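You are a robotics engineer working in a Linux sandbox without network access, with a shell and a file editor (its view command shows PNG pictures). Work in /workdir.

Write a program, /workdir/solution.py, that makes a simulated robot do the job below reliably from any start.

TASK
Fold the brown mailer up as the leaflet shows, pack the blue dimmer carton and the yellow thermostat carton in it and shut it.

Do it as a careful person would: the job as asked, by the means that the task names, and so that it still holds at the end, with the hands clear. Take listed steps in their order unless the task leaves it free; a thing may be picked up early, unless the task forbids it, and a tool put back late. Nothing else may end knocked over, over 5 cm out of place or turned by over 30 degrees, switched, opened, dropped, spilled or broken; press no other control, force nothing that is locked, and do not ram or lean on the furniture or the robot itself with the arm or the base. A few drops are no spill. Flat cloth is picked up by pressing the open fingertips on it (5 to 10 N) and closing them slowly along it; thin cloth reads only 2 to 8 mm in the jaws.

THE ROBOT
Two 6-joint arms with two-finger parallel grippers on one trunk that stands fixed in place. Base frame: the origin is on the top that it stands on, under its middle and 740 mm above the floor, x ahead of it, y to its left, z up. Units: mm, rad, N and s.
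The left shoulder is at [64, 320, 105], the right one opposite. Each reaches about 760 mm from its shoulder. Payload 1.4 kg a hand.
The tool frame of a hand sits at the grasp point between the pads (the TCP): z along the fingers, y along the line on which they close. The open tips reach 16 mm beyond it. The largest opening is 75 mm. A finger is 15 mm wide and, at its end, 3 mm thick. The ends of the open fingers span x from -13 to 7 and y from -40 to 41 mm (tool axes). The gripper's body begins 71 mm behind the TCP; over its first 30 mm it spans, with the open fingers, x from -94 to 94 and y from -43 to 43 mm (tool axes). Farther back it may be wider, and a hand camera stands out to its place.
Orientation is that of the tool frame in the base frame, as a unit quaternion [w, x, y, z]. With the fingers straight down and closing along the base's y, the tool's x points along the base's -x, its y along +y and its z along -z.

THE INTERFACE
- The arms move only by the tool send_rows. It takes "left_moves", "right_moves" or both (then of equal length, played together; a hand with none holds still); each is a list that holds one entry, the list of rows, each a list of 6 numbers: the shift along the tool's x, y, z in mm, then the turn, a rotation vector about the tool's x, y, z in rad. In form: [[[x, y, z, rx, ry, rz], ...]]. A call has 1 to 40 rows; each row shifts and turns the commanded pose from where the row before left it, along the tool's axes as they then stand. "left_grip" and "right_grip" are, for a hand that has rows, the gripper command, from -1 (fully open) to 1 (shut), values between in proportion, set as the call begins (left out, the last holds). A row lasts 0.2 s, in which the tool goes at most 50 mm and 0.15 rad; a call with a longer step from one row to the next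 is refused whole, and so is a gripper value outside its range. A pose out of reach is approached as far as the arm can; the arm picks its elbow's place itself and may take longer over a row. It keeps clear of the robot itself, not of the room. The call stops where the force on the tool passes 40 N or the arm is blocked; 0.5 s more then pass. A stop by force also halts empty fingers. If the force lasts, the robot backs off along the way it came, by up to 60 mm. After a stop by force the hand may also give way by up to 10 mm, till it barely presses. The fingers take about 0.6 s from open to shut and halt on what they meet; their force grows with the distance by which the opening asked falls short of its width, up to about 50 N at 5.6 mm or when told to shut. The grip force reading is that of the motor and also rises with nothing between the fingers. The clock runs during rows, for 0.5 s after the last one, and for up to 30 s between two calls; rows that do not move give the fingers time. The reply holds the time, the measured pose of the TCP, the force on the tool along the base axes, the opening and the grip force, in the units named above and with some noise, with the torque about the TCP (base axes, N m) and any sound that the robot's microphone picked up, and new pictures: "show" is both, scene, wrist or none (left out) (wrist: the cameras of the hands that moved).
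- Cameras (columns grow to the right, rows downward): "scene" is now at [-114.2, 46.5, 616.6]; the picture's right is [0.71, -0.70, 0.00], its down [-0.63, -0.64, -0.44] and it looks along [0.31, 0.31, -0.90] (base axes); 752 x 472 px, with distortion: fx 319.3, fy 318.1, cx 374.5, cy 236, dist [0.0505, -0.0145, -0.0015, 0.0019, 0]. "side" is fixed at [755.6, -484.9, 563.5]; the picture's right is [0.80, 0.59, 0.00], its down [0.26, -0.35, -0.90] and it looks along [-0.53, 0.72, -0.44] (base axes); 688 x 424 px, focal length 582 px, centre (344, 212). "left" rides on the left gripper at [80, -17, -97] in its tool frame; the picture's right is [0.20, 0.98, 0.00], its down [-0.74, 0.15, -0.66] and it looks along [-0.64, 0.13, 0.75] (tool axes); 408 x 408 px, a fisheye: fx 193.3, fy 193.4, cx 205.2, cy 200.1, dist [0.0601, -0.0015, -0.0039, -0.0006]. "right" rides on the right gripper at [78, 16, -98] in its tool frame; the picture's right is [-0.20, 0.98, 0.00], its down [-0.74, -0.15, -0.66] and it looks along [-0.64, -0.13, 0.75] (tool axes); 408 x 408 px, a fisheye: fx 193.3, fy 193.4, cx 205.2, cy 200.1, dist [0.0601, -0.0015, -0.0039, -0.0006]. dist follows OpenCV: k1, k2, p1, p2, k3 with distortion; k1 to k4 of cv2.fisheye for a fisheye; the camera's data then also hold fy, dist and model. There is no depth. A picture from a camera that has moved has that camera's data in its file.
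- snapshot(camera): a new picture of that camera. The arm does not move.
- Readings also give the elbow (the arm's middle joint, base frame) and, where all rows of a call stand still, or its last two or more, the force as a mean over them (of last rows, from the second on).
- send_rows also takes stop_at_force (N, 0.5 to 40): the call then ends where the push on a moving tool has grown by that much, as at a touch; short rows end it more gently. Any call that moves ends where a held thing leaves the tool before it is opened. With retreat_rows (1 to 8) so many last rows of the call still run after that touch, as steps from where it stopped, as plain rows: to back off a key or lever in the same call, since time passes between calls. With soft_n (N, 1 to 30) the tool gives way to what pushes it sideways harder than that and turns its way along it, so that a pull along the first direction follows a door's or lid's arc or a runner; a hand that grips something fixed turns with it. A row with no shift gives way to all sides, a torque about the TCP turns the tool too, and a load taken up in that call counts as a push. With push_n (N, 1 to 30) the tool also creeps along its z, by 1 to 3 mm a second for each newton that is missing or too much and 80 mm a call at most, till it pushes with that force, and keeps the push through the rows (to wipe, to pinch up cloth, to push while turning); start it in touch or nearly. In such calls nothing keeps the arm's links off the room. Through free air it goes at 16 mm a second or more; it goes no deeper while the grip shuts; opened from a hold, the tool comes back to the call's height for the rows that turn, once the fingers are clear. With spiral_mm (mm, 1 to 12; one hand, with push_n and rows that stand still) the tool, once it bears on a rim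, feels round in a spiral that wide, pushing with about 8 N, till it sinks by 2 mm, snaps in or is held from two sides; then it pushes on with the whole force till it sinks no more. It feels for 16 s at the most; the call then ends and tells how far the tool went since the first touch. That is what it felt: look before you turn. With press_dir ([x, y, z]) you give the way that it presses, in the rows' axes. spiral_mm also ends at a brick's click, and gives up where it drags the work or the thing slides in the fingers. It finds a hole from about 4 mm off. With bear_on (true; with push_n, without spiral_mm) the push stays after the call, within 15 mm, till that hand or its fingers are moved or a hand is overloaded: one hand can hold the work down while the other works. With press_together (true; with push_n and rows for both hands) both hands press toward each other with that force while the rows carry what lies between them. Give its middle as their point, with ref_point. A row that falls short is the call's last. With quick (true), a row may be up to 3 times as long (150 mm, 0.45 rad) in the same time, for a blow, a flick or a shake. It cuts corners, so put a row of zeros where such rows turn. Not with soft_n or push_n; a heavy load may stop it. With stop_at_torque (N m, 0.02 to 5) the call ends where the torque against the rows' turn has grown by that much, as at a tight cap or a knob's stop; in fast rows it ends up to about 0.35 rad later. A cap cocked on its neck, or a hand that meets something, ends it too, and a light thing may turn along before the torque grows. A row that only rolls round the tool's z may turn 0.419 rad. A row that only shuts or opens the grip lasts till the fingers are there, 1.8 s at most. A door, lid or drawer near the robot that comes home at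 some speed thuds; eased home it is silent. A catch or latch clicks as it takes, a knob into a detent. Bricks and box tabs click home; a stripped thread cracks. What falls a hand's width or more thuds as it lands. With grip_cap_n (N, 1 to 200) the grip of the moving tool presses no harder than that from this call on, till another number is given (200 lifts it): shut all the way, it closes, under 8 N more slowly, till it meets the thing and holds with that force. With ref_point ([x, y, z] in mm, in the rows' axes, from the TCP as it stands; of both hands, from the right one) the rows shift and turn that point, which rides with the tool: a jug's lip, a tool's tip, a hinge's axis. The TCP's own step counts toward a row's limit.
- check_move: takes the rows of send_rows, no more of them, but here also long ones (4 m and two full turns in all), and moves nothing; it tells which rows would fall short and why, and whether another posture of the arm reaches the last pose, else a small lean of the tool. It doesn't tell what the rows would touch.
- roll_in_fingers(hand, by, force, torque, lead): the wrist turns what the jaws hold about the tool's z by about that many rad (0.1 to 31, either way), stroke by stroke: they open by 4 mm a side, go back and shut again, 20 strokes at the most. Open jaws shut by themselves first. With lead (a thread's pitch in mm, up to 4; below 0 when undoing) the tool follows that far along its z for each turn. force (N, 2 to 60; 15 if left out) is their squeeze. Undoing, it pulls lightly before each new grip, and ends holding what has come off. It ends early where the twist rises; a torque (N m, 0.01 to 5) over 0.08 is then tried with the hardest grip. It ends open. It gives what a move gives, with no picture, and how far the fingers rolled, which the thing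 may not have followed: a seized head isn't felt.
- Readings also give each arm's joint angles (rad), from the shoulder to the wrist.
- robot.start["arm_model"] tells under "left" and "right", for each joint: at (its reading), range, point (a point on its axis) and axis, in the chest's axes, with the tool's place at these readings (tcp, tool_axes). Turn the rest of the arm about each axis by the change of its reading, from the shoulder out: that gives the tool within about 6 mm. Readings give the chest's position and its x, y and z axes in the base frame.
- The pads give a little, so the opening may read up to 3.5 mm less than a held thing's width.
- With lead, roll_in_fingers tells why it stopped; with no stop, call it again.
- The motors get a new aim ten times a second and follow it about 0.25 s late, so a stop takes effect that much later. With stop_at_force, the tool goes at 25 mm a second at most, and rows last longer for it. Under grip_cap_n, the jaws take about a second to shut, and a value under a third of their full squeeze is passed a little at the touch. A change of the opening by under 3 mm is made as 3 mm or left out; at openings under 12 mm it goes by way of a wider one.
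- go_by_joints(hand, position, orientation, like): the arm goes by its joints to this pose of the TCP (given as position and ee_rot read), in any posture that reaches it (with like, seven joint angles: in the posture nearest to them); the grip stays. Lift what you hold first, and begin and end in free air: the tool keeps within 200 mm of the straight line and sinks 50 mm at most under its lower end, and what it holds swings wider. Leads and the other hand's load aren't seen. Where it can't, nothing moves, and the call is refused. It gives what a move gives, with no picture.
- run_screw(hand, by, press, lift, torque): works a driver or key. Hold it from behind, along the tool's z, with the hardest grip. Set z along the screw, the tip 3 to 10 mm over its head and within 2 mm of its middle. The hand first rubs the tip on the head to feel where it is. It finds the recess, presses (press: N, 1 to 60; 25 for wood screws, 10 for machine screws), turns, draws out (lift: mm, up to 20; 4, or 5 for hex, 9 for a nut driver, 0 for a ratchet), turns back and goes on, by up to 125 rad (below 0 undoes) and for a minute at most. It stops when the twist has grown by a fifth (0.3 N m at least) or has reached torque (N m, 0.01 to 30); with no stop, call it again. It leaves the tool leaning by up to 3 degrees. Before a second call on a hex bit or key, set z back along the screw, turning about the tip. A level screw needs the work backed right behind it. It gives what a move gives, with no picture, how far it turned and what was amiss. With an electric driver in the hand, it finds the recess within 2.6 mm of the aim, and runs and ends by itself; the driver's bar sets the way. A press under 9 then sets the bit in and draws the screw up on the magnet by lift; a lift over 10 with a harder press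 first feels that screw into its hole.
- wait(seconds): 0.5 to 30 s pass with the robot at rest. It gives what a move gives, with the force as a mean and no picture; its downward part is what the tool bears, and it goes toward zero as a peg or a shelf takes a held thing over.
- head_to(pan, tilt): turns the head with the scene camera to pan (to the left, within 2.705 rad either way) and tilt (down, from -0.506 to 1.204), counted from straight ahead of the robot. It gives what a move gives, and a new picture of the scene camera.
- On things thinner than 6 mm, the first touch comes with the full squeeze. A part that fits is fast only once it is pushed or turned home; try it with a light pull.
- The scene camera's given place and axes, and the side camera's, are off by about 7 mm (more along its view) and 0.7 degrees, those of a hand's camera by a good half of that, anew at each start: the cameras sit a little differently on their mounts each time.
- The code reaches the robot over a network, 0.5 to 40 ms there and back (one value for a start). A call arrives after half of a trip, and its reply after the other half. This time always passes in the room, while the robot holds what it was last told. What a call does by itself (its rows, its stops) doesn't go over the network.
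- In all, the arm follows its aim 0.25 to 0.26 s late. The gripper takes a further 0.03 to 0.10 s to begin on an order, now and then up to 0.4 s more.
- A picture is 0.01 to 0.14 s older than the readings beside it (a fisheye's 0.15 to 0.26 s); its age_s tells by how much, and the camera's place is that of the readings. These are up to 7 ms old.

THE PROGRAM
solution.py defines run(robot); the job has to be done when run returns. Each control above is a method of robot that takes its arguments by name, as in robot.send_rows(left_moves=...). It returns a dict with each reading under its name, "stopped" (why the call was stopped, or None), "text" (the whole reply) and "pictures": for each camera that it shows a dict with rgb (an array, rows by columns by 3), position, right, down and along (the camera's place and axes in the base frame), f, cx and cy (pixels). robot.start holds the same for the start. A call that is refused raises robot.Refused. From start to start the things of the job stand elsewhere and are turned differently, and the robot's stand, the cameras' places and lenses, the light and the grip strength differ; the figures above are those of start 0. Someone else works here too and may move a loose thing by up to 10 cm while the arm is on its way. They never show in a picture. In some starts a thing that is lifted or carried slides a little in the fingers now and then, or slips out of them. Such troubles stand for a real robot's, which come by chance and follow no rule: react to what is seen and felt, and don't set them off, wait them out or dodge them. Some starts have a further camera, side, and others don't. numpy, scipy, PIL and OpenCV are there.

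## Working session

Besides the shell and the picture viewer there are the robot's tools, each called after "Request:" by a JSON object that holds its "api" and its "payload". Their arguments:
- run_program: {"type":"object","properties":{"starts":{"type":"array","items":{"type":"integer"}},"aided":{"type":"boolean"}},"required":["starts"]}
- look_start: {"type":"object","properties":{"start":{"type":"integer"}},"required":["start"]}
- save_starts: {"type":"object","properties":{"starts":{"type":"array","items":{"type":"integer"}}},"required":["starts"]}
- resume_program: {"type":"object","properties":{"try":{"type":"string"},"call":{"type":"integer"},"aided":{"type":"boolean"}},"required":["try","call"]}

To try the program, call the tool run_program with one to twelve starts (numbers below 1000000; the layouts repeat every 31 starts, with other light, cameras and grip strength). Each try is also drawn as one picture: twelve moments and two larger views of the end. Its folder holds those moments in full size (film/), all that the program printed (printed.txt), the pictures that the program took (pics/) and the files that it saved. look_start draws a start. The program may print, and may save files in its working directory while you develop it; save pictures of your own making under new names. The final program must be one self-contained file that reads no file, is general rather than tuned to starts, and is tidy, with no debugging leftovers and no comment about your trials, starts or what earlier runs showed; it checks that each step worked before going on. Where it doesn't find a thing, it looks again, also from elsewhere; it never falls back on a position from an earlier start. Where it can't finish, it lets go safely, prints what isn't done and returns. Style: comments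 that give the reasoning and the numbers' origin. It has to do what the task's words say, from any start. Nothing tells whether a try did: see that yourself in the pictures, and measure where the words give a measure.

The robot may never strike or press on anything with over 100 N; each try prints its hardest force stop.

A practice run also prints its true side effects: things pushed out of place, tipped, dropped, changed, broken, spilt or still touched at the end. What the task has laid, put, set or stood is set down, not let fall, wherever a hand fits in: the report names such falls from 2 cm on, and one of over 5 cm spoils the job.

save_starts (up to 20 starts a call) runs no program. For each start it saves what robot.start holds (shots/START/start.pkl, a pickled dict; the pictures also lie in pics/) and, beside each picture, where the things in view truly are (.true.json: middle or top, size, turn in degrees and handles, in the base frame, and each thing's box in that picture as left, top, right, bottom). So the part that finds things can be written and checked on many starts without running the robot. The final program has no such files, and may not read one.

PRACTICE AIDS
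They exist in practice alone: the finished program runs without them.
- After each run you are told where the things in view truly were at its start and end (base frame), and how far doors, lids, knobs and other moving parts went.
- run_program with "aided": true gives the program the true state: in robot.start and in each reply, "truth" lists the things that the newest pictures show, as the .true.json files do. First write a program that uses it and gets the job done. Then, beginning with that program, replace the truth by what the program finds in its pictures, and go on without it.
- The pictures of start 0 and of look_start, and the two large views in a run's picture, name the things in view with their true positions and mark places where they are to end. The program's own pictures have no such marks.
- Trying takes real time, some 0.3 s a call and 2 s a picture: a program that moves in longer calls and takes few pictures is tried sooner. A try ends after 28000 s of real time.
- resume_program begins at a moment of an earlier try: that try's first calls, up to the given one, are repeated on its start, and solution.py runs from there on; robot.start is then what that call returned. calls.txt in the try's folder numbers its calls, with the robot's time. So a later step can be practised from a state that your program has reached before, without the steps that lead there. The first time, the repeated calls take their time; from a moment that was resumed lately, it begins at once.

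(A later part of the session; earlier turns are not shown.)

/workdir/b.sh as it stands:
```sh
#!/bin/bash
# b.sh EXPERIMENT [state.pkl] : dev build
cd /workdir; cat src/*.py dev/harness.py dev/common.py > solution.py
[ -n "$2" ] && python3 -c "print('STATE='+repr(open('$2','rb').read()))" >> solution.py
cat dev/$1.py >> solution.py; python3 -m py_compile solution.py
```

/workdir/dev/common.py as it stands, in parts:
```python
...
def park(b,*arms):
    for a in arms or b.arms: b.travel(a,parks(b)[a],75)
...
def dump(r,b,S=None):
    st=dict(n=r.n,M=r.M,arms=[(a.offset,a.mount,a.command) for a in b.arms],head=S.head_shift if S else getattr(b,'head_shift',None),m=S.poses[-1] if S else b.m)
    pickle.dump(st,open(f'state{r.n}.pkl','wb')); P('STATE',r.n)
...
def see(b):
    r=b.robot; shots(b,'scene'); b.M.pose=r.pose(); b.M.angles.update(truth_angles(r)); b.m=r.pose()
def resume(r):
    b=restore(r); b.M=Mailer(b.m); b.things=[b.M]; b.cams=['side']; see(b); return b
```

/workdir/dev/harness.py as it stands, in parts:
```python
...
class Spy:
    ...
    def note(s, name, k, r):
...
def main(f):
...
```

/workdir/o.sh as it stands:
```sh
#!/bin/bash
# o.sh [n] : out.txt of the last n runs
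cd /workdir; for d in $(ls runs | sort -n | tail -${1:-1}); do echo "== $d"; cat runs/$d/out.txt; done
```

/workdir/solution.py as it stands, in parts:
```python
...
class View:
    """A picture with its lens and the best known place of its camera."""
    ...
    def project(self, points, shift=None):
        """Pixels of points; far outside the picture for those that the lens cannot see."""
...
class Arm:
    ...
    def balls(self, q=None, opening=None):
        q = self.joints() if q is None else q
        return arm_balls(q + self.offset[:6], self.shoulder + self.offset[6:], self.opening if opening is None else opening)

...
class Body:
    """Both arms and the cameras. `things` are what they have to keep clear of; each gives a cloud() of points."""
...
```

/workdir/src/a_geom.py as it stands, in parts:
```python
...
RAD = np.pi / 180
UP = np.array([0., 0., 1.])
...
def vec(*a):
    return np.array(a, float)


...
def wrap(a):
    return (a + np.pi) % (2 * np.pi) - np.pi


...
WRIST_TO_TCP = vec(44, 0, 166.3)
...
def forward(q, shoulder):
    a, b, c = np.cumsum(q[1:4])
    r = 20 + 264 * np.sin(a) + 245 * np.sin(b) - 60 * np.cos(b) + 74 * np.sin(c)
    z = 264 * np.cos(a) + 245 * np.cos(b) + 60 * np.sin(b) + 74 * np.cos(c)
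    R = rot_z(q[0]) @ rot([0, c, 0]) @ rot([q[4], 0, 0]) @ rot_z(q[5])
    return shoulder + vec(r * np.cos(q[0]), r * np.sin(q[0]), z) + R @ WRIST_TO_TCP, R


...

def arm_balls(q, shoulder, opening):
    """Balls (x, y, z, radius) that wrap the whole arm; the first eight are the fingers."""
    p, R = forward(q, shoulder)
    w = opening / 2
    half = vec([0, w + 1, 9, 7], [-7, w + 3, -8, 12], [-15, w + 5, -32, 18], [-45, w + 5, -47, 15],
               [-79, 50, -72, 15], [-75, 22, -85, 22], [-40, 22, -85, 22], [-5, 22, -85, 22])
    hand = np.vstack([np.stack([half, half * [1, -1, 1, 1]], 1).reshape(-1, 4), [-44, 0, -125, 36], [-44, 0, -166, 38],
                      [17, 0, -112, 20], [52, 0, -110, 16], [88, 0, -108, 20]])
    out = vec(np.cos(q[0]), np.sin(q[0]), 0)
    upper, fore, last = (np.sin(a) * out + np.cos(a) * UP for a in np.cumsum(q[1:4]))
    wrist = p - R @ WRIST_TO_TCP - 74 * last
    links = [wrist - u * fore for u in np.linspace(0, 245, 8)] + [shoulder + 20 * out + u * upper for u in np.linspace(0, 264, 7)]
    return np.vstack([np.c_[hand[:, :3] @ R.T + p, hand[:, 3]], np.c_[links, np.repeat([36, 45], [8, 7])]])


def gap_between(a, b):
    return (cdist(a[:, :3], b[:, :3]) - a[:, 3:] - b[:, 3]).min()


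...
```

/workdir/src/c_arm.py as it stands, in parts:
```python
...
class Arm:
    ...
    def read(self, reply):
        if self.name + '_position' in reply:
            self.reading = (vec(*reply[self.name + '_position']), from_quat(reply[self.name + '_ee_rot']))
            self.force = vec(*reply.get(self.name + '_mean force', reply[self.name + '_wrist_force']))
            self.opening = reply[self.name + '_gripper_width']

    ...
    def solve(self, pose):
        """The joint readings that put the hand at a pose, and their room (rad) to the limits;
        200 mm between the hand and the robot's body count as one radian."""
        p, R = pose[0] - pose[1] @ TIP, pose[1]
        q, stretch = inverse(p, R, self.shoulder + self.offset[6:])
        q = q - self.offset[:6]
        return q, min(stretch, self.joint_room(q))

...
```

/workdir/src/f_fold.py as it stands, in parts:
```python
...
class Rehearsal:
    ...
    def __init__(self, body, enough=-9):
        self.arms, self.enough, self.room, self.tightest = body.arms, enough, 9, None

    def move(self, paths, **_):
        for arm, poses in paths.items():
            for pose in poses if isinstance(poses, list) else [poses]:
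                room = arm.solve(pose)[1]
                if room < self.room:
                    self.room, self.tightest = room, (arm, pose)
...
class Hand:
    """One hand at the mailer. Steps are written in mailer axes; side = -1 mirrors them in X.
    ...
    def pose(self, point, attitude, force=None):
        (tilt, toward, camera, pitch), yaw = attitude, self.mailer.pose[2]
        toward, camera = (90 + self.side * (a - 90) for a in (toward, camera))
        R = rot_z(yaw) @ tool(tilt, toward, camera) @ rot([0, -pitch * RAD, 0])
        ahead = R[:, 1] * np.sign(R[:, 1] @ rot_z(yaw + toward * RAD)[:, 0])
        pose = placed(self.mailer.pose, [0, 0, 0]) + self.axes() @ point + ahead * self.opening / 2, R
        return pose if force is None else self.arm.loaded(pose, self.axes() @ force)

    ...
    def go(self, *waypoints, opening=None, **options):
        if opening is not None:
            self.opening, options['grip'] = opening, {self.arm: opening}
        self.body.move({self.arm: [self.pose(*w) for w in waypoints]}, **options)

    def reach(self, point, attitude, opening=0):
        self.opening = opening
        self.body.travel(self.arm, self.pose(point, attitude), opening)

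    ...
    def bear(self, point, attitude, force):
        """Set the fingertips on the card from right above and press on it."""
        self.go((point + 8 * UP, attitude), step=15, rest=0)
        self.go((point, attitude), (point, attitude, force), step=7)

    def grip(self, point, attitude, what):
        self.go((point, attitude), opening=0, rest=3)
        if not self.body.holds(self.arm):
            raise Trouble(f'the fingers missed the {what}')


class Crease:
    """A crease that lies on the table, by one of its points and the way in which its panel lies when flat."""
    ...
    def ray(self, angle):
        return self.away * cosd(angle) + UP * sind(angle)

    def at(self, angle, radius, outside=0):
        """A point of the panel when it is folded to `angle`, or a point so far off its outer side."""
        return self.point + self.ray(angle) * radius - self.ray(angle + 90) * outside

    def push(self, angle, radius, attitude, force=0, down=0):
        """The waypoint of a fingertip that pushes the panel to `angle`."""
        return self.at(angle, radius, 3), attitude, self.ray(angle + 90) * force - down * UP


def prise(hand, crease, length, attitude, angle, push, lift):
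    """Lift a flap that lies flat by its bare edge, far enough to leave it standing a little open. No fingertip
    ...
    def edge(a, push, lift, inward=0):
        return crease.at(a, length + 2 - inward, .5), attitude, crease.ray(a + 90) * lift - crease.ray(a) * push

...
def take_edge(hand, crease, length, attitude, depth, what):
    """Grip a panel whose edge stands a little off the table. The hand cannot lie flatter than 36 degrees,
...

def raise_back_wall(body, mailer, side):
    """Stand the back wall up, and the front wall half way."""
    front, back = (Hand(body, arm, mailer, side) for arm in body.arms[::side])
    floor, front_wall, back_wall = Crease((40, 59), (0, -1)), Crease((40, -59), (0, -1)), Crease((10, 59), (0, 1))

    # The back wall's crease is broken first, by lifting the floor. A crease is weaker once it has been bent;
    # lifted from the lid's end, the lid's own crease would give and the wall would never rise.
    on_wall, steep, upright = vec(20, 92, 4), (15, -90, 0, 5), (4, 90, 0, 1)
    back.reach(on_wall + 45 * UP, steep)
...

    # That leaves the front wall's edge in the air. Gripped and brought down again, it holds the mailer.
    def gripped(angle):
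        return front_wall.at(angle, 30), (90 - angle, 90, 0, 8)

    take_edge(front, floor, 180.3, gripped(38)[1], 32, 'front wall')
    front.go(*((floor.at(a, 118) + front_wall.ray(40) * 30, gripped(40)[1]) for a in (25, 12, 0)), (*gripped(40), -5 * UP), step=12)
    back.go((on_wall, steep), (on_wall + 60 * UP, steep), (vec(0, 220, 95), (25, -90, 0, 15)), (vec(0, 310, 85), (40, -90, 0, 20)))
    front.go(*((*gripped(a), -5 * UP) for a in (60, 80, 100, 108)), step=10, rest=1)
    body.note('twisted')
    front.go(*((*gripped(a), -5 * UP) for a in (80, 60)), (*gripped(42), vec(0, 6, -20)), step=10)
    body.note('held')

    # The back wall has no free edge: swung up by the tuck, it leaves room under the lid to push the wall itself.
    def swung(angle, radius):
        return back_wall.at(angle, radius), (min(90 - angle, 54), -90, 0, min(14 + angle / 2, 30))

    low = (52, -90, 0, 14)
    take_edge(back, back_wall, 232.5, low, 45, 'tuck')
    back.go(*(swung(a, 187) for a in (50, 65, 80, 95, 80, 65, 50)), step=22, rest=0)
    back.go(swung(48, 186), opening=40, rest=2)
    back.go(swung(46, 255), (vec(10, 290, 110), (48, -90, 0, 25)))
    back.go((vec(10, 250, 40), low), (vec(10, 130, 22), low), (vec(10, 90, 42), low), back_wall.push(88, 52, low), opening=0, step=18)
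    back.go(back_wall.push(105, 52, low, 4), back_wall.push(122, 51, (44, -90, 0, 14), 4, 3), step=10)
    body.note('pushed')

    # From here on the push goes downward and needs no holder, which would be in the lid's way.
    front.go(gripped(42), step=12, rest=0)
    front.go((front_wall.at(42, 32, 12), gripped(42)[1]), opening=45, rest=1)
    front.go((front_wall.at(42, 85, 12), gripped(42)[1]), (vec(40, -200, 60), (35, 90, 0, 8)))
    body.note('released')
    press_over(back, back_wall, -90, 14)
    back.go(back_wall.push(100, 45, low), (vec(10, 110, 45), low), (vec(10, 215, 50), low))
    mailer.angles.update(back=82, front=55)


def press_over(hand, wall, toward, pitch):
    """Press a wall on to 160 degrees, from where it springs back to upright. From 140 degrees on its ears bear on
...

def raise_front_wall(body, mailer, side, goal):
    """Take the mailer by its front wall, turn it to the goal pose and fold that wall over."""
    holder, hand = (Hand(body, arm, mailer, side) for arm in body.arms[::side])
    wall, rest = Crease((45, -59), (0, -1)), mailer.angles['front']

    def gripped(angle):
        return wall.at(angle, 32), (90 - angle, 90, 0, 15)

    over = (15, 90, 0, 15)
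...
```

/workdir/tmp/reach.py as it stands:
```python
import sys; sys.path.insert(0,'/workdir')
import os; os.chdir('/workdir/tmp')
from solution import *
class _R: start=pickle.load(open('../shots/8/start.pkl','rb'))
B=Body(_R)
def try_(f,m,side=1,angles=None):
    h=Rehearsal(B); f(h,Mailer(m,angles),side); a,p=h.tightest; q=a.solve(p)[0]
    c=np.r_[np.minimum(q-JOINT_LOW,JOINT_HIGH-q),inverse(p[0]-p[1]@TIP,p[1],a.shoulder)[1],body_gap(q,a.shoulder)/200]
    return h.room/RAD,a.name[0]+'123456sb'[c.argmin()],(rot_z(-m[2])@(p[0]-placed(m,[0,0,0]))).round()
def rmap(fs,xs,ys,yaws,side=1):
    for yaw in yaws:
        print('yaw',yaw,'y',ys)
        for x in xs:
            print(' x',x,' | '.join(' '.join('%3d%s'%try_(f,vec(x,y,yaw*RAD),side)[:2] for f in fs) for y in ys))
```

```bash
cd /workdir; python3 - <<'E'
s=open('src/f_fold.py').read()
s=s.replace('''    front.go(*((*gripped(a), -5 * UP) for a in (60, 80, 100, 108)), step=10, rest=1)
    body.note('twisted')
    front.go(*((*gripped(a), -5 * UP) for a in (80, 60)), (*gripped(42), vec(0, 6, -20)), step=10)
''','''    front.go((*gripped(55), vec(0, 8, -20)), step=10)
''')
s=s.replace('''    front.go(gripped(42), step=12, rest=0)
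    front.go((front_wall.at(42, 32, 12), gripped(42)[1]), opening=45, rest=1)
    front.go((front_wall.at(42, 85, 12), gripped(42)[1]), (vec(40, -200, 60), (35, 90, 0, 8)))
''','''    front.go(gripped(55), gripped(38), step=12, rest=0)
    front.go((front_wall.at(24, 34, 2), gripped(38)[1]), opening=45, rest=1)
    front.go((front_wall.at(28, 85), gripped(38)[1]), (vec(40, -190, 55), (40, 90, 0, 8)))
''')
s=s.replace("mailer.angles.update(back=82, front=55)","mailer.angles.update(back=82, front=24)")
s=s[:s.index('def raise_front_wall')]
s+='''def raise_front_wall(body, mailer, side):
    """Push the front wall over, from under its raised edge. The holder stands on the floor, before the lid."""
    hand, holder = (Hand(body, arm, mailer, side) for arm in body.arms[::side])
    wall, low = Crease((-22, -59), (0, -1)), (48, 90, 0, 8)
    on_floor, steep = vec(50, 8, 4), (10, 180, 0, 10)
    holder.reach(on_floor + vec(10, 0, 70), steep)
    hand.reach(vec(-22, -150, 35), low)
    holder.bear(on_floor, steep, -22 * UP)
    body.note('held')
    hand.go((vec(-22, -135, 12), low), (vec(-22, -110, 12), low), wall.push(40, 48, low, 1), wall.push(65, 50, low, 3),
            wall.push(88, 51, low, 3), wall.push(105, 51, low, 4), wall.push(122, 51, (44, 90, 0, 8), 4, 3), step=10)
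    body.note('pushed')
    holder.go((on_floor, steep), (on_floor + vec(10, 0, 70), steep), (on_floor + vec(110, 0, 90), steep))
    press_over(hand, wall, 90, 8)
    hand.go(wall.push(95, 48, low), (vec(-22, -100, 55), low), (vec(-22, -150, 75), (35, 90, 0, 8)))
    mailer.angles['front'] = 82


def carry(body, mailer, side, goal):
    """Take the mailer by its standing front wall and slide it to the goal pose."""
    hand = Hand(body, body.arms[::side][1], mailer, side)
    wall, angle = Crease((45, -59), (0, -1)), mailer.angles['front']
    attitude = (90 - angle, 90, 0, 15)
    hand.reach(wall.at(angle, 90, 25), attitude, 50)
    hand.go((wall.at(angle, 35, 25), attitude), step=15, rest=0)
    hand.grip(wall.at(angle, 35), attitude, 'front wall')
    body.note('gripped')
    start, path = mailer.pose, []
    for u in np.linspace(0, 1, 7)[1:]:
        mailer.pose = start + np.r_[(goal - start)[:2], wrap(goal[2] - start[2])] * u
        path.append(hand.pose(wall.at(angle, 35) + 2 * UP, attitude))
    body.move({hand.arm: path}, step=15)
    body.note('turned')
    hand.go((wall.at(angle, 34, 20), attitude), opening=40, rest=2)
    hand.go((wall.at(angle, 90, 20), attitude))
'''
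open('src/f_fold.py','w').write(s)
E
cat > dev/x8.py <<'E'
def ex(r):
    b=resume(r); L,R=b.arms; b.cams=[]; real=type(r._r).__name__!='Fake'
    raise_back_wall(b,b.M,1); b.note('done')
    if real: see(b)
    dump(r,b)
    if b.M.angles['back']<60: return
    raise_front_wall(b,b.M,1); b.note('done'); park(b,L)
    if real: see(b)
    dump(r,b)
    if b.M.angles['front']<60: return
    carry(b,b.M,1,vec(290,0,270*RAD)); park(b); b.note('done'); see(b); dump(r,b)
run=main(ex)
E
./b.sh x8 runs/039_start8/state58.pkl
cd tmp; python3 -c "
from reach import *
rmap([raise_back_wall,raise_front_wall],[260,290,330],[-60,-20,20,60],[180,195])
"; cd ..; N=3 python3 tmp/dry.py 8 289 -18 196
```

```text
yaw 180 y [-60, -20, 20, 60]
 x 260  -1rb   3rb |  -4rb  -7rb |  -5rb -11rb |  -7lb   0rb
 x 290   5rb   6rb |   3rb  -2rb |   3rb  -4rb |   0lb   2rb
 x 330  10r4  13rb |  11r4   7rb |   7r4   6rb |   1r4  10rb
yaw 195 y [-60, -20, 20, 60]
 x 260  -3r4  14l3 |   4l3  13l3 |   3l3   2rb |  -7lb  -7rb
 x 290  -3r4  20l3 |   5r4  16rb |   6lb   6rb |  -3lb   0rb
 x 330  -5r4  24rb |   3r4  22rb |   9lb  14rb |   2lb  10rb
STATE 124
calls 124 t 0.0 cpu 0
```

Request:
{"api": "resume_program", "payload": {"try": "039_start8", "call": 58, "aided": true}}

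```text
start 8: the program ran to its end; ended at 209 s after 40 calls; force stops 0; side effects: none; picture: runs/045_start8/film.png
truly, at the start (base frame, mm): brown mailer middle [219.0, 135.0, 2.0], turned 94.0 degrees; blue dimmer carton middle [252.0, 468.0, 19.0], turned 48.0 degrees; brown mailer inside top [215.0, 135.0, 3.0], turned 94.0 degrees; yellow thermostat carton middle [185.0, 528.0, 17.0], turned 48.0 degrees; order board middle [220.0, 497.0, 4.0], turned 48.0 degrees; brown mailer left inner wall middle [233.0, -59.0, 2.0], turned to 0.0 degrees (shut 90.0, open 0.0); brown mailer left wall top middle [230.0, -25.0, 2.0], turned to 0.0 degrees (shut 90.0, open 0.0); brown mailer left front ear middle [316.0, 25.0, 2.0], turned to -0.0 degrees (shut 90.0, open 0.0); brown mailer left outer wall middle [228.0, 10.0, 2.0], turned to -0.0 degrees (shut 90.0, open 0.0); brown mailer right inner wall middle [205.0, 328.0, 2.0], turned to 0.0 degrees (shut 90.0, open 0.0); brown mailer right wall top middle [207.0, 294.0, 2.0], turned to 0.0 degrees (shut 90.0, open 0.0); brown mailer left back ear middle [138.0, 12.0, 2.0], turned to 0.0 degrees (shut 90.0, open 0.0); brown mailer right back ear middle [122.0, 244.0, 2.0], turned to 0.0 degrees (shut 90.0, open 0.0); brown mailer right outer wall middle [210.0, 259.0, 2.0], turned to -0.0 degrees (shut 90.0, open 0.0)
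truly, at the end (base frame, mm): brown mailer middle [264.0, 59.0, 2.0], turned -163.0 degrees; blue dimmer carton middle [252.0, 468.0, 19.0], turned 48.0 degrees; brown mailer inside top [266.0, 55.0, 3.0], turned -163.0 degrees; yellow thermostat carton middle [185.0, 528.0, 17.0], turned 48.0 degrees; brown mailer front wall middle [238.0, 141.0, 16.0], turned to 28.4 degrees (shut 90.0, open 0.0); brown mailer right back ear middle [175.0, -45.0, 29.0], turned to 0.0 degrees (shut 90.0, open 0.0); brown mailer right front ear middle [128.0, 106.0, 16.0], turned to 0.1 degrees (shut 90.0, open 0.0); brown mailer right outer wall middle [145.0, 21.0, 2.0], turned to 0.0 degrees (shut 90.0, open 0.0); brown mailer back wall middle [286.0, -10.0, 30.0], turned to 64.8 degrees (shut 90.0, open 0.0); brown mailer right lid wing middle [197.0, -77.0, 112.0], turned to 0.3 degrees (shut 90.0, open 0.0); brown mailer lid middle [297.0, -46.0, 111.0], turned to 0.9 degrees (shut 90.0, open 0.0); brown mailer right wall top middle [112.0, 11.0, 2.0], turned to -0.0 degrees (shut 90.0, open 0.0); brown mailer right inner wall middle [79.0, 1.0, 2.0], turned to 0.0 degrees (shut 90.0, open 0.0); brown mailer left front ear middle [349.0, 175.0, 16.0], turned to 0.3 degrees (shut 90.0, open 0.0); brown mailer tuck flap middle [308.0, -79.0, 189.0], turned to 0.2 degrees (shut 90.0, open 0.0); brown mailer left lid wing middle [398.0, -14.0, 111.0], turned to 0.0 degrees (shut 90.0, open 0.0)
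truly, parts that move: brown mailer left inner wall turns from 90 (shut) to 0 (open) degrees: 0 at the start, 0 to 0 on the way, 0 at the end; brown mailer left wall top turns from 90 (shut) to 0 (open) degrees: 0 at the start, 0 to 0 on the way, 0 at the end; brown mailer left front ear turns from 90 (shut) to 0 (open) degrees: -0 at the start, -0 to 0.3 on the way, 0.3 at the end; brown mailer left outer wall turns from 90 (shut) to 0 (open) degrees: -0 at the start, -0 to 0.1 on the way, 0 at the end; brown mailer right inner wall turns from 90 (shut) to 0 (open) degrees: 0 at the start, 0 to 0 on the way, 0 at the end; brown mailer right wall top turns from 90 (shut) to 0 (open) degrees: 0 at the start, 0 to 0 on the way, -0 at the end; brown mailer left back ear turns from 90 (shut) to 0 (open) degrees: 0 at the start, 0 to 0.2 on the way, 0.1 at the end; brown mailer right back ear turns from 90 (shut) to 0 (open) degrees: 0 at the start, 0 to 0.3 on the way, 0 at the end
```

```bash
cd /workdir; ./o.sh | cut -c1-240
```

```text
== 045_start8
68 lifted True 1: l [ 41.8 -89.4 122.8] e[ 16.4 -59.2  -2.8] F[  1.  -10.4   5.5] w0 r [19.3 80.6  1.6] e[-23.9  -8.6  37. ] F[ 0.1  4.3 26.3] w0 | M[292.0, -31.0] -164.0 t39 bw=38 fw=10 row=4
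72 under: l [ 43.8 -61.7 100.2] e[ 4.3 -6.9 -8.1] F[-0.2 -2.3 -0.5] w50 r [19.5 84.6  1.7] e[-23.9  -8.7  37. ] F[-0.3  4.4 25. ] w0 | M[291.0, -27.0] -164.0 t32 bw=32 fw=3 row=2
77 held: l [ 41.8 -80.3  21.2] e[-16.9  47.9  44.3] F[ 1.4 -3.4 11.2] w2 r [ -2.  304.2  83.9] e[-1.3  0.2 -1.1] F[ 1.3 -2.1  0.2] w0 | M[290.0, -24.0] -164.0 t0 bw=8 fw=53
80 under: l [ 41.8 -80.1  21.3] e[-17.   48.2  44.4] F[ 1.2 -1.9 11.1] w2 r [  8.2 195.  125.7] e[-1.1  5.8 -5.8] F[-1.8  0.9  2.1] w50 | M[290.0, -24.0] -164.0 t0 bw=30 fw=53 l=7 tf=2
87 pushed: l [ 40.9 -80.9  21.1] e[-16.3  49.   44.2] F[-0.5 -2.  10.1] w2 r [ 9.3 28.8 39.1] e[-8.9  1.4  5. ] F[-0.9  1.6  2.1] w0 | M[289.0, -26.0] -164.0 t0 bw=131 fw=53
91 released: l [  43.5 -101.6   68.4] e[ 3.4  0.2 -1.1] F[ 0.1  0.6 -2. ] w45 r [  8.3 106.8  38.1] e[-8.5  1.1  4.1] F[-1.   1.3  1.7] w0 | M[268.0, 49.0] -165.0 t0 bw=62 fw=29
93 pressed: l [ 38.9 -92.3  68.6] e[ 3.4  0.2 -0.9] F[ 0.3  1.1 -1. ] w45 r [ 37.2 116.    0.5] e[-28.7 -10.4  33.6] F[ 0.1  7.9 21.9] w0 | M[264.0, 59.0] -163.0 t0 bw=75 fw=28
96 done: l [ 38.7 -92.3  68.6] e[ 3.2  0.2 -0.8] F[ 0.3  2.  -1.2] w45 r [ 12.4 295.4  50. ] e[ 0.  -0.3 -0. ] F[ 2.8 -2.  -0.4] w0 | M[264.0, 59.0] -163.0 t0 bw=65 fw=28
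STATE 97
EXC travel:544 < reach:796 < raise_front_wall:923 < ex:1084 Trouble('the left hand has no way to [241. 209.  35.]')
calls 98 t 209.5 cpu 1
```

```bash
cd /workdir; cat > tmp/hand.py <<'E'
import sys,glob,pickle,os
sys.path.insert(0,'/workdir'); os.chdir('/workdir/tmp')
from solution import *
class _R: start=pickle.load(open('../shots/8/start.pkl','rb'))
B=Body(_R); log=pickle.load(open('../runs/043_start8/log.pkl','rb')); ims=[]
want={68:'right',82:'right',87:'right',113:'right',71:'left',82.1:'left'}
for e in log:
    r=e['reply']
    for a in B.arms: a.read(r)
    for k,h in want.items():
        for cam in ('side','scene'):
          if cam in r.get('pictures',{}) and e['n']==int(k)+(cam=='side') and (cam=='side')==(h=='right'):
            a=getattr(B,h); a.offset=e['cmd'][h][1]; v=View(r['pictures'][cam]); b=a.balls(); c=v.project(b[16:17,:3])[0]; Z=4; w=62
            x0,y0=int(c[0])-w,int(c[1])-w+12
            im=cv2.getRectSubPix(v.rgb,(2*w,2*w),(x0+w-.5,y0+w-.5)); im=cv2.resize((255*(im/255.)**.55).astype(np.uint8),None,fx=Z,fy=Z,interpolation=cv2.INTER_CUBIC)
            for p in b[[8,9,0,1,20]]:
                u=v.project(p[None,:3])[0]; rad=np.linalg.norm(v.project(p[None,:3]+v.R[:,0]*p[3])[0]-u)
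                cv2.circle(im,tuple(((u-[x0,y0]+.5)*Z).astype(int)),int(rad*Z),(255,0,0),1)
            ims.append(im[...,::-1])
print(len(ims)); ims+=[0*ims[0]]*6
cv2.imwrite('s.png',np.vstack([np.hstack(ims[:3]),np.hstack(ims[3:6])]))
E
sed -i 's/want={68:.*/want={67:"right",81:"right",86:"right",112:"right",71:"left",82:"left"}/' tmp/hand.py; python3 - <<'E'
import pickle
log=pickle.load(open('/workdir/runs/043_start8/log.pkl','rb'))
print([(e['n'],list(e['reply'].get('pictures',{}))) for e in log if e['reply'].get('pictures')])
E
```

```text
[(0, ['scene']), (59, ['scene']), (68, ['scene']), (69, ['side']), (71, ['scene']), (72, ['side']), (75, ['scene']), (76, ['side']), (78, ['scene']), (79, ['side']), (82, ['scene']), (83, ['side']), (87, ['scene']), (88, ['side']), (93, ['scene']), (94, ['side']), (97, ['scene']), (98, ['side']), (100, ['scene']), (101, ['side']), (103, ['scene']), (104, ['side']), (106, ['scene']), (107, ['side']), (109, ['scene']), (110, ['side']), (113, ['scene']), (114, ['side'])]
```

```bash
cd /workdir; sed -i 's/want={67:.*/want={68:"right",82:"right",97:"right",113:"right",71:"left",82.1:"left"}/' tmp/hand.py; sed -i 's/^    for a in B.arms: a.read(r)/    if "left_position" in r or "right_position" in r:\n        for a in B.arms: a.read(r)/' tmp/hand.py; python3 tmp/hand.py
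```

```text
Traceback (most recent call last):
  File "/workdir/tmp/hand.py", line 14, in <module>
    a=getattr(B,h); a.offset=e['cmd'][h][1]; v=View(r['pictures'][cam]); b=a.balls(); c=v.project(b[16:17,:3])[0]; Z=4; w=62
                                               ~~~~^^^^^^^^^^^^^^^^^^^^
  File "/workdir/solution.py", line 147, in __init__
    self.dist = picture['dist']
                ~~~~~~~^^^^^^^^
KeyError: 'dist'
```

View /workdir/tmp/s.png

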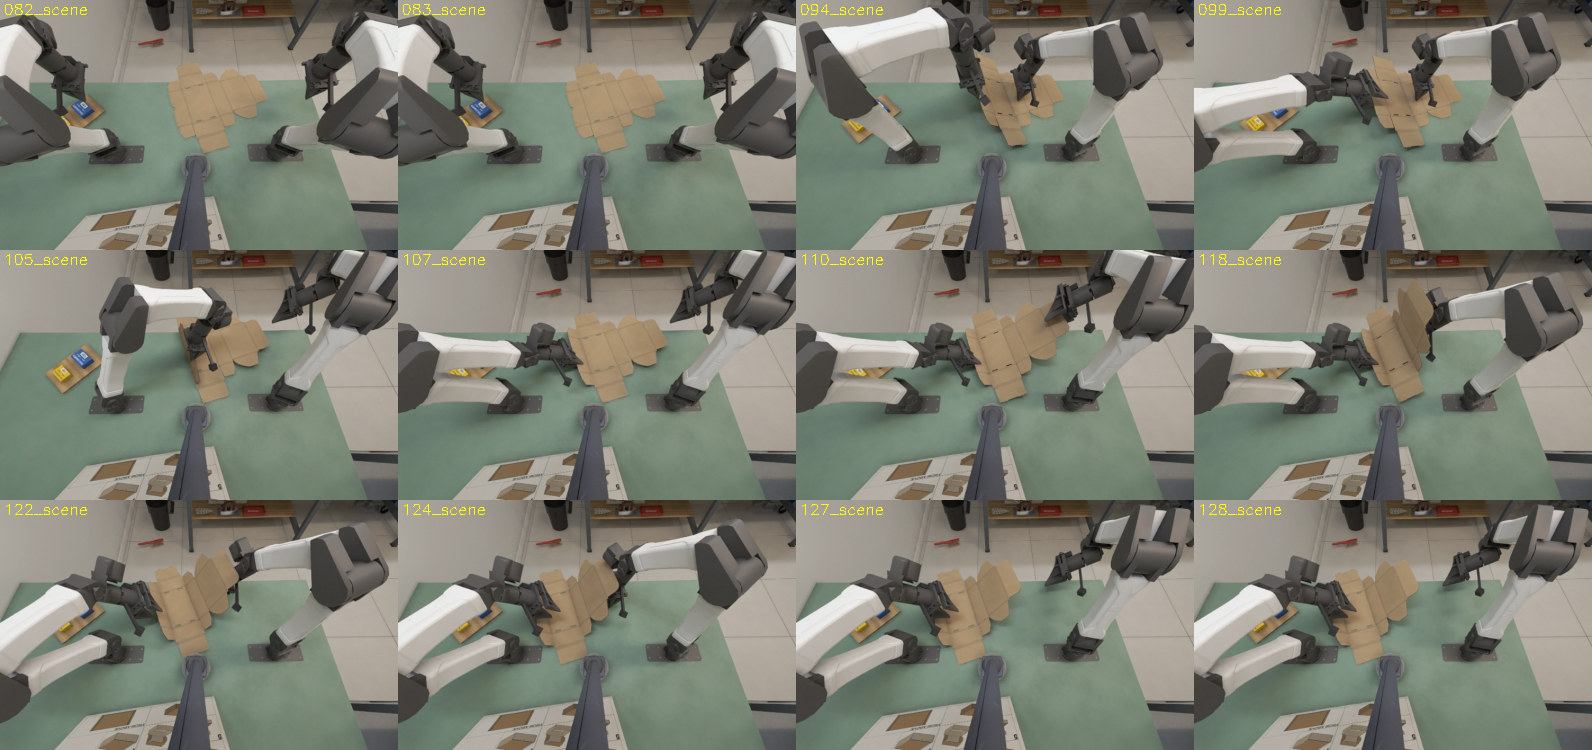

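```bash
cd /workdir; sed -i "s/self.dist = picture\['dist'\]/self.dist = picture.get('dist', [0] * 5)/" src/a_geom.py; ./b.sh x8 runs/039_start8/state58.pkl; python3 tmp/hand.py
```

```text
6
```

View /workdir/tmp/s.png

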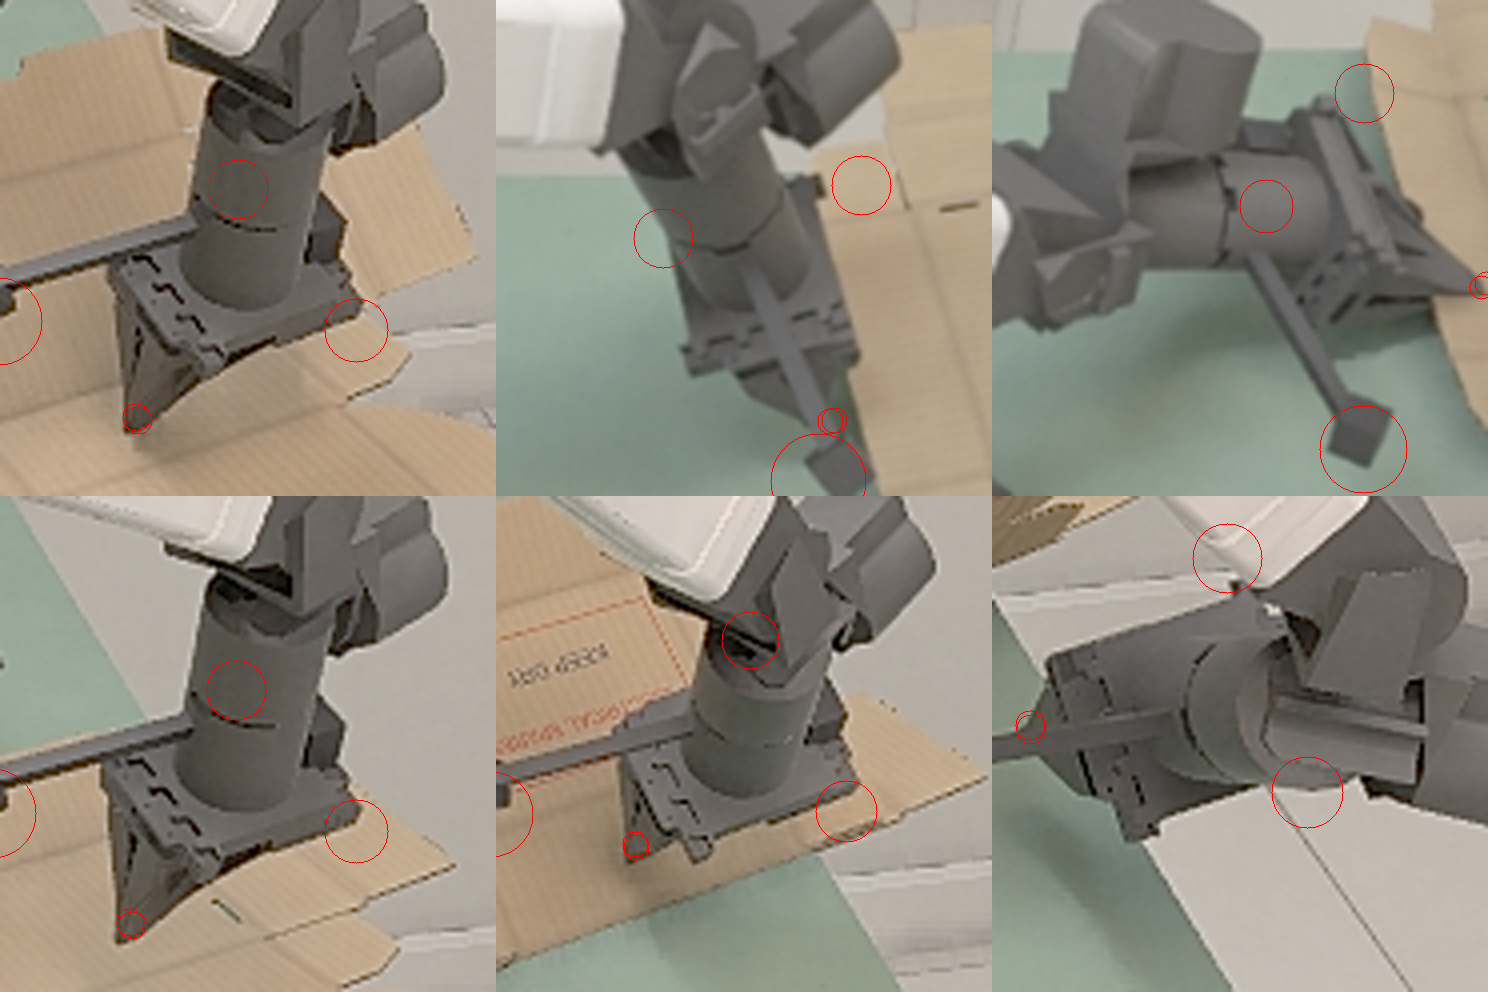

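```bash
cd /workdir; python3 - <<'E'
s=open('src/a_geom.py').read()
a=s.index('def arm_balls'); b=s.index('def gap_between')
s=s[:a]+'''def arm_balls(q, shoulder, opening):
    """Balls (x, y, z, radius) that wrap the whole arm: fingers, the plate that they run on, motor, camera, links."""
    p, R = forward(q, shoulder)
    w, camera = opening / 2, -17 * np.sign(shoulder[1])
    half = vec([0, w + 1, 9, 7], [-7, w + 3, -8, 12], [-14, w + 5, -32, 18], [-10, w + 8, -56, 18], [-48, w + 5, -50, 16],
               [-80, 33, -82, 18], [-44, 33, -84, 18], [-8, 33, -84, 18], [-78, 10, -72, 18])
    hand = np.vstack([np.stack([half, half * [1, -1, 1, 1]], 1).reshape(-1, 4), [-44, 0, -120, 32], [-44, 0, -162, 34],
                      [10, camera * .4, -118, 12], [35, camera * .6, -114, 12], [60, camera * .8, -110, 12],
                      [86, camera, -104, 17]])
    out = vec(np.cos(q[0]), np.sin(q[0]), 0)
    upper, fore, last = (np.sin(a) * out + np.cos(a) * UP for a in np.cumsum(q[1:4]))
    wrist = p - R @ WRIST_TO_TCP
    links = [wrist - 74 * last - u * fore for u in np.linspace(0, 245, 8)] + [wrist + 58 * np.cross(last, np.cross(UP, out))]
    links += [shoulder + 20 * out + u * upper for u in np.linspace(0, 264, 7)]
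    return np.vstack([np.c_[hand[:, :3] @ R.T + p, hand[:, 3]], np.c_[links, np.repeat([36, 45], [9, 7])]])


'''+s[b:]
open('src/a_geom.py','w').write(s)

s=open('src/f_fold.py').read()
s=s.replace('''        self.arms, self.enough, self.room, self.tightest = body.arms, enough, 9, None

    def move(self, paths, **_):
        for arm, poses in paths.items():
            for pose in poses if isinstance(poses, list) else [poses]:
                room = arm.solve(pose)[1]
''','''        self.arms, self.enough, self.room, self.tightest, self.balls = body.arms, enough, 9, None, {}

    def move(self, paths, **_):
        for arm, poses in paths.items():
            for pose in poses if isinstance(poses, list) else [poses]:
                q, room = arm.solve(pose)
                self.balls[arm] = arm.balls(q, 30)
                if len(self.balls) == 2:
                    room = min(room, (gap_between(*self.balls.values()) - 10) / 200)
''')
a=s.index('def raise_back_wall'); b=s.index('def carry')
s=s[:a]+'''def press_over(wall, toward, pitch, tilts):
    """Waypoints that press a wall on to 160 degrees, from where it springs back to upright. From 140 degrees on its
    ears bear on the side flaps, so that takes 30 N; the push is kept so steep that the mailer does not slide."""
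    return [wall.push(a, 50, (tilt, toward, 0, pitch), force, down)
            for tilt, (a, force, down) in zip(tilts, ((135, 5, 4), (148, 12, 5), (160, 26, 4)))]


def raise_back_wall(body, mailer, side):
    """Stand the back wall up, and leave the front wall a little open."""
    front, back = (Hand(body, arm, mailer, side) for arm in body.arms[::side])
    floor, front_wall, back_wall = Crease((-52, 59), (0, -1)), Crease((-52, -59), (0, -1)), Crease((-15, 59), (0, 1))

    # The back wall's crease is broken first, by lifting the floor. A crease is weaker once it has been bent;
    # lifted from the lid's end, the lid's own crease would give and the wall would never rise.
    on_wall, steep, upright = vec(-20, 92, 4), (15, -90, 0, 8), (4, 90, 0, 3)
    back.reach(on_wall + 45 * UP, steep)
    front.reach(floor.at(0, 210) + 45 * UP, upright)
    back.bear(on_wall, steep, vec(0, -5, -26))
    prise(front, floor, 180.3, upright, 39, 11, 3)

    # That leaves the front wall's edge in the air. Gripped and brought down again, it holds the mailer.
    def gripped(angle):
        return front_wall.at(angle, 30), (90 - angle, 90, 0, 8)

    take_edge(front, floor, 180.3, gripped(38)[1], 32, 'front wall')
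    front.go(*((floor.at(a, 118) + front_wall.ray(40) * 30, gripped(40)[1]) for a in (25, 12, 0)), (*gripped(40), -5 * UP), step=12)
    back.go((on_wall, steep), (on_wall + 60 * UP, steep), (vec(0, 220, 95), (25, -90, 0, 15)), (vec(0, 310, 85), (40, -90, 0, 20)))
    front.go((*gripped(55), vec(0, 8, -20)), step=10)
    body.note('held')

    # The back wall has no free edge: swung up by the tuck, it leaves room under the lid to push the wall itself.
    chain, low = Crease((10, 59), (0, 1)), (52, -90, 0, 14)

    def swung(angle, radius):
        return chain.at(angle, radius), (min(90 - angle, 54), -90, 0, min(14 + angle / 2, 30))

    take_edge(back, chain, 232.5, low, 45, 'tuck')
    back.go(*(swung(a, 187) for a in (50, 65, 80, 95, 80, 65, 50)), step=22, rest=0)
    back.go(swung(48, 186), opening=40, rest=2)
    back.go(swung(46, 255), (vec(10, 290, 110), (48, -90, 0, 25)))
    back.go((vec(0, 250, 40), low), (vec(-15, 130, 22), low), (vec(-15, 90, 42), low), back_wall.push(88, 52, low),
            back_wall.push(105, 52, low, 4), opening=0, step=15)
    body.note('pushed')
    front.go((*gripped(35), vec(0, 10, -16)), step=10)                 # ducks under the lid
    back.go(back_wall.push(120, 51, (44, -90, 0, 14), 4, 2), *press_over(back_wall, -90, 14, (36, 30, 24)), step=7, rest=2)
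    body.note('pressed')
    back.go(*(back_wall.push(a, 50, (tilt, -90, 0, 14)) for a, tilt in ((140, 34), (120, 44), (100, 52))),
            (vec(-15, 110, 45), low), (vec(0, 215, 50), low), step=15)
    front.go(gripped(35), step=12, rest=0)
    front.go((front_wall.at(24, 34, 2), gripped(38)[1]), opening=40, rest=1)
    front.go((front_wall.at(28, 85), gripped(38)[1]), (vec(-30, -190, 55), (40, 90, 0, 8)))
    mailer.angles.update(back=82, front=24)


def raise_front_wall(body, mailer, side):
    """Push the front wall over, from under its raised edge. The holder stands on the floor, before the lid."""
    hand, holder = (Hand(body, arm, mailer, side) for arm in body.arms[::side])
    wall, low = Crease((-52, -59), (0, -1)), (46, 90, 0, 4)
    on_floor, steep = vec(62, 6, 4), (8, 180, 0, 10)
    hand.reach(wall.at(0, 95) + 35 * UP, low)
    holder.reach(on_floor + vec(10, 0, 70), steep)
    holder.bear(on_floor, steep, vec(0, -3, -25))
    body.note('held')
    hand.go((wall.at(0, 76) + 11 * UP, low), (wall.at(0, 51) + 11 * UP, low),
            *(wall.push(a, 50, low, force) for a, force in ((40, 1), (65, 3), (88, 3), (105, 4), (120, 4))),
            *press_over(wall, 90, 4, (42, 40, 38)), step=8, rest=2)
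    body.note('pressed')
    hand.go(*(wall.push(a, 50, low) for a in (140, 120, 95)), (wall.at(50, 70), low), (wall.at(40, 120), (35, 90, 0, 8)), step=15)
    holder.go((on_floor, steep), (on_floor + vec(10, 0, 70), steep))
    mailer.angles['front'] = 82


'''+s[b:]
open('src/f_fold.py','w').write(s)
E
./b.sh x8 runs/039_start8/state58.pkl
cd tmp; sed -i "s/return h.room\/RAD,a.name\[0\]+'123456sb'\[c.argmin()\]/return h.room\/RAD,a.name[0]+('123456sb'[c.argmin()] if c.min()<h.room+1e-6 else 'h')/" reach.py; python3 -c "
from reach import *
rmap([raise_back_wall,raise_front_wall],[230,260,290,330],[-60,-20,20,60],[180,195])
print(try_(raise_back_wall,vec(289,-18,196*RAD)),try_(raise_front_wall,vec(289,-18,196*RAD)))
"; cd ..; N=3 python3 tmp/dry.py 8 289 -18 196
```

```text
yaw 180 y [-60, -20, 20, 60]
 x 230  -7r4   0lh | -10rb  -2rb | -12rb  -6rb | -12rb  -4lh
 x 260   1rb   0lh |  -2rb  -1lh |  -4rb  -3lh |  -4rb  -4lh
 x 290   6r4   0lh |   6rb  -1lh |   3rb  -3lh |   0r4  -4lh
 x 330   7l4   0lh |  10l4  -1lh |   7r4  -3lh |   1r4  -4lh
yaw 195 y [-60, -20, 20, 60]
 x 230  -4r4   2lh |   3r4   0lh |   2lb   0lh |  -6lb  -5rb
 x 260  -3r4   2lh |   5r4   1lh |   4lb   0lh |   0lb  -1lh
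 x 290  -3r4   3lh |   5r4   1lh |  10lb   0lh |   5lb  -1lh
 x 330  -5r4   3lh |   3r4   2lh |  12r4   0lh |  12r4  -1lh
(np.float64(4.843980978790085), 'r4', array([ 10., 211., 143.])) (np.float64(1.684911820455606), 'lh', array([-52., -23.,  36.]))
STATE 118
calls 118 t 0.0 cpu 0
```

```bash
cd /workdir; sed -i 's/on_floor, steep = vec(62, 6, 4), (8, 180, 0, 10)/on_floor, steep = vec(70, 8, 4), (10, 180, 0, 10)/; s/press_over(wall, 90, 4, (42, 40, 38))/press_over(wall, 90, 4, (44, 42, 41))/' src/f_fold.py; ./b.sh x8 runs/039_start8/state58.pkl; cd tmp; python3 -c "
from reach import *
print(try_(raise_front_wall,vec(289,-18,196*RAD)))"
```

```text
(np.float64(2.9875306961492742), 'lh', array([-52., -23.,  36.]))
```

Request:
{"api": "resume_program", "payload": {"try": "039_start8", "call": 58, "aided": true}}

```text
start 8: the program ran to its end; ended at 235 s after 49 calls; force stops 0; side effects: none; picture: runs/046_start8/film.png
truly, at the start (base frame, mm): brown mailer middle [219.0, 135.0, 2.0], turned 94.0 degrees; blue dimmer carton middle [252.0, 468.0, 19.0], turned 48.0 degrees; brown mailer inside top [215.0, 135.0, 3.0], turned 94.0 degrees; yellow thermostat carton middle [185.0, 528.0, 17.0], turned 48.0 degrees; order board middle [220.0, 497.0, 4.0], turned 48.0 degrees; brown mailer left inner wall middle [233.0, -59.0, 2.0], turned to 0.0 degrees (shut 90.0, open 0.0); brown mailer left wall top middle [230.0, -25.0, 2.0], turned to 0.0 degrees (shut 90.0, open 0.0); brown mailer left front ear middle [316.0, 25.0, 2.0], turned to -0.0 degrees (shut 90.0, open 0.0); brown mailer left outer wall middle [228.0, 10.0, 2.0], turned to -0.0 degrees (shut 90.0, open 0.0); brown mailer right inner wall middle [205.0, 328.0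, 2.0], turned to 0.0 degrees (shut 90.0, open 0.0); brown mailer right wall top middle [207.0, 294.0, 2.0], turned to 0.0 degrees (shut 90.0, open 0.0); brown mailer left back ear middle [138.0, 12.0, 2.0], turned to 0.0 degrees (shut 90.0, open 0.0); brown mailer right back ear middle [122.0, 244.0, 2.0], turned to 0.0 degrees (shut 90.0, open 0.0); brown mailer right outer wall middle [210.0, 259.0, 2.0], turned to -0.0 degrees (shut 90.0, open 0.0)
truly, at the end (base frame, mm): brown mailer middle [293.0, -31.0, 2.0], turned -173.0 degrees; blue dimmer carton middle [252.0, 468.0, 19.0], turned 48.0 degrees; brown mailer inside top [294.0, -35.0, 3.0], turned -173.0 degrees; yellow thermostat carton middle [185.0, 528.0, 17.0], turned 48.0 degrees; brown mailer right lid wing middle [199.0, -128.0, 120.0], turned to 0.2 degrees (shut 90.0, open 0.0); brown mailer right back ear middle [187.0, -117.0, 30.0], turned to -12.6 degrees (shut 90.0, open 0.0); brown mailer right outer wall middle [169.0, -47.0, 2.0], turned to 0.4 degrees (shut 90.0, open 0.0); brown mailer right wall top middle [134.0, -52.0, 2.0], turned to -0.0 degrees (shut 90.0, open 0.0); brown mailer right front ear middle [168.0, 32.0, 24.0], turned to 0.2 degrees (shut 90.0, open 0.0); brown mailer back wall middle [301.0, -97.0, 32.0], turned to 77.7 degrees (shut 90.0, open 0.0); brown mailer lid middle [304.0, -115.0, 119.0], turned to 0.5 degrees (shut 90.0, open 0.0); brown mailer right inner wall middle [100.0, -56.0, 2.0], turned to -0.0 degrees (shut 90.0, open 0.0); brown mailer front wall middle [283.0, 48.0, 25.0], turned to 48.2 degrees (shut 90.0, open 0.0); order board middle [220.0, 497.0, 4.0], turned 48.0 degrees; brown mailer tuck flap middle [306.0, -132.0, 203.0], turned to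 0.3 degrees (shut 90.0, open 0.0); brown mailer left lid wing middle [408.0, -102.0, 120.0], turned to 0.0 degrees (shut 90.0, open 0.0)
truly, parts that move: brown mailer left inner wall turns from 90 (shut) to 0 (open) degrees: 0 at the start, 0 to 0 on the way, -0 at the end; brown mailer left wall top turns from 90 (shut) to 0 (open) degrees: 0 at the start, 0 to 0.3 on the way, 0.3 at the end; brown mailer left front ear turns from 90 (shut) to 0 (open) degrees: -0 at the start, -0 to 0.3 on the way, 0.3 at the end; brown mailer left outer wall turns from 90 (shut) to 0 (open) degrees: -0 at the start, -0 to 3.8 on the way, -0 at the end; brown mailer right inner wall turns from 90 (shut) to 0 (open) degrees: 0 at the start, 0 to 0 on the way, -0 at the end; brown mailer right wall top turns from 90 (shut) to 0 (open) degrees: 0 at the start, 0 to 0 on the way, -0 at the end; brown mailer left back ear turns from 90 (shut) to 0 (open) degrees: 0 at the start, -27.7 to 0.4 on the way, -12.6 at the end; brown mailer right back ear turns from 90 (shut) to 0 (open) degrees: 0 at the start, -27.7 to 0.3 on the way, -12.6 at the end
```

```bash
cd /workdir; ./o.sh | cut -c1-240
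```

```text
== 046_start8
68 lifted True 1: l [-51.4 -91.6 119.4] e[ 12.3 -57.6  -0.6] F[ -0.2 -10.8   4.9] w0 r [-19.2  80.6   1.1] e[-35.3  -9.3  43.4] F[ 1.7  4.6 23.7] w0 | M[292.0, -30.0] -164.0 t37 bw=37 fw=10 low=4 row=3
72 under: l [-49.5 -61.5 102.2] e[ 2.1 -6.5 -6.2] F[ 1.1 -3.5 -0.7] w50 r [-18.3  83.3   1.2] e[-35.2  -9.4  43.5] F[ 0.6  4.3 25.5] w0 | M[292.0, -27.0] -164.0 t33 bw=32 fw=3 low=3
77 held: l [-49.  -81.8  21.9] e[-27.   40.5  48.1] F[ 0.5 -4.3 12.7] w2 r [ -7.6 300.6  83.1] e[-1.5  0.9 -1.9] F[ 0.6 -1.6 -1. ] w0 | M[291.0, -28.0] -165.0 t0 bw=8 fw=52
80 under: l [-49.1 -81.7  21.9] e[-27.1  40.6  48.2] F[ 0.7 -3.8 12.9] w2 r [  4.7 190.9 126. ] e[-1.2  5.6 -5.4] F[-1.1  3.  -0.2] w50 | M[291.0, -28.0] -165.0 t1 bw=29 fw=53 l=8 tf=2
86 pushed: l [-49.6 -80.7  21.5] e[-25.7  42.   47.8] F[-0.1 -3.6 11.7] w2 r [-21.2  39.6  48.5] e[-5.6  9.1 -6.1] F[-2.4  4.1 -0.1] w0 | M[287.0, -29.0] -166.0 t0 bw=114 fw=52
89 pressed: l [-50.4 -86.8  14.7] e[-20.5  28.2  44.2] F[-0.9  2.4  8.3] w2 r [-14.4  15.5  22.1] e[-51.6 -13.5  58.5] F[ 0.4 12.2 29.1] w0 | M[286.0, -27.0] -166.0 t0 bw=149 fw=34 lbe=-28 rbe=-28
94 done: l [ -27.1 -175.5   66.7] e[ 2.3  1.1 -1.2] F[-0.3  0.8 -1.1] w40 r [ -7.  213.1  49.7] e[-0.8 -0.5 -0.3] F[ 1.4 -1.5  0.3] w0 | M[287.0, -20.0] -165.0 t0 bw=78 fw=28 lbe=-13 rbe=-13
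STATE 95
100 held: l [ -49.  -154.2   36.9] e[ 3.  -0.2  0.4] F[1.7 0.4 2.4] w0 r [75.5  8.6  1.2] e[-36.6 -19.7  36. ] F[-0.4  2.  24.2] w0 | M[287.0, -20.0] -165.0 t0 bw=78 fw=28 lbe=-13 rbe=-13
102 pressed: l [-31.9 -65.5  -2.5] e[-15.    5.6  42.9] F[  2.3 -17.1  23.7] w0 r [75.7  8.6  1.3] e[-35.6 -22.7  36.1] F[-0.4  2.4 23.8] w0 | M[291.0, -28.0] -171.0 t0 bw=78 fw=74 rbe=-13
105 done: l [ -24.  -168.2   77.3] e[ 1.9  0.1 -1.4] F[ 0.4 -0.  -0.9] w0 r [81.7  9.7 69.5] e[-1.   2.3 -4.5] F[-0.   0.7 -2. ] w0 | M[293.0, -31.0] -173.0 t0 bw=78 fw=48 rbe=-13
STATE 107
calls 107 t 235.4 cpu 1
```

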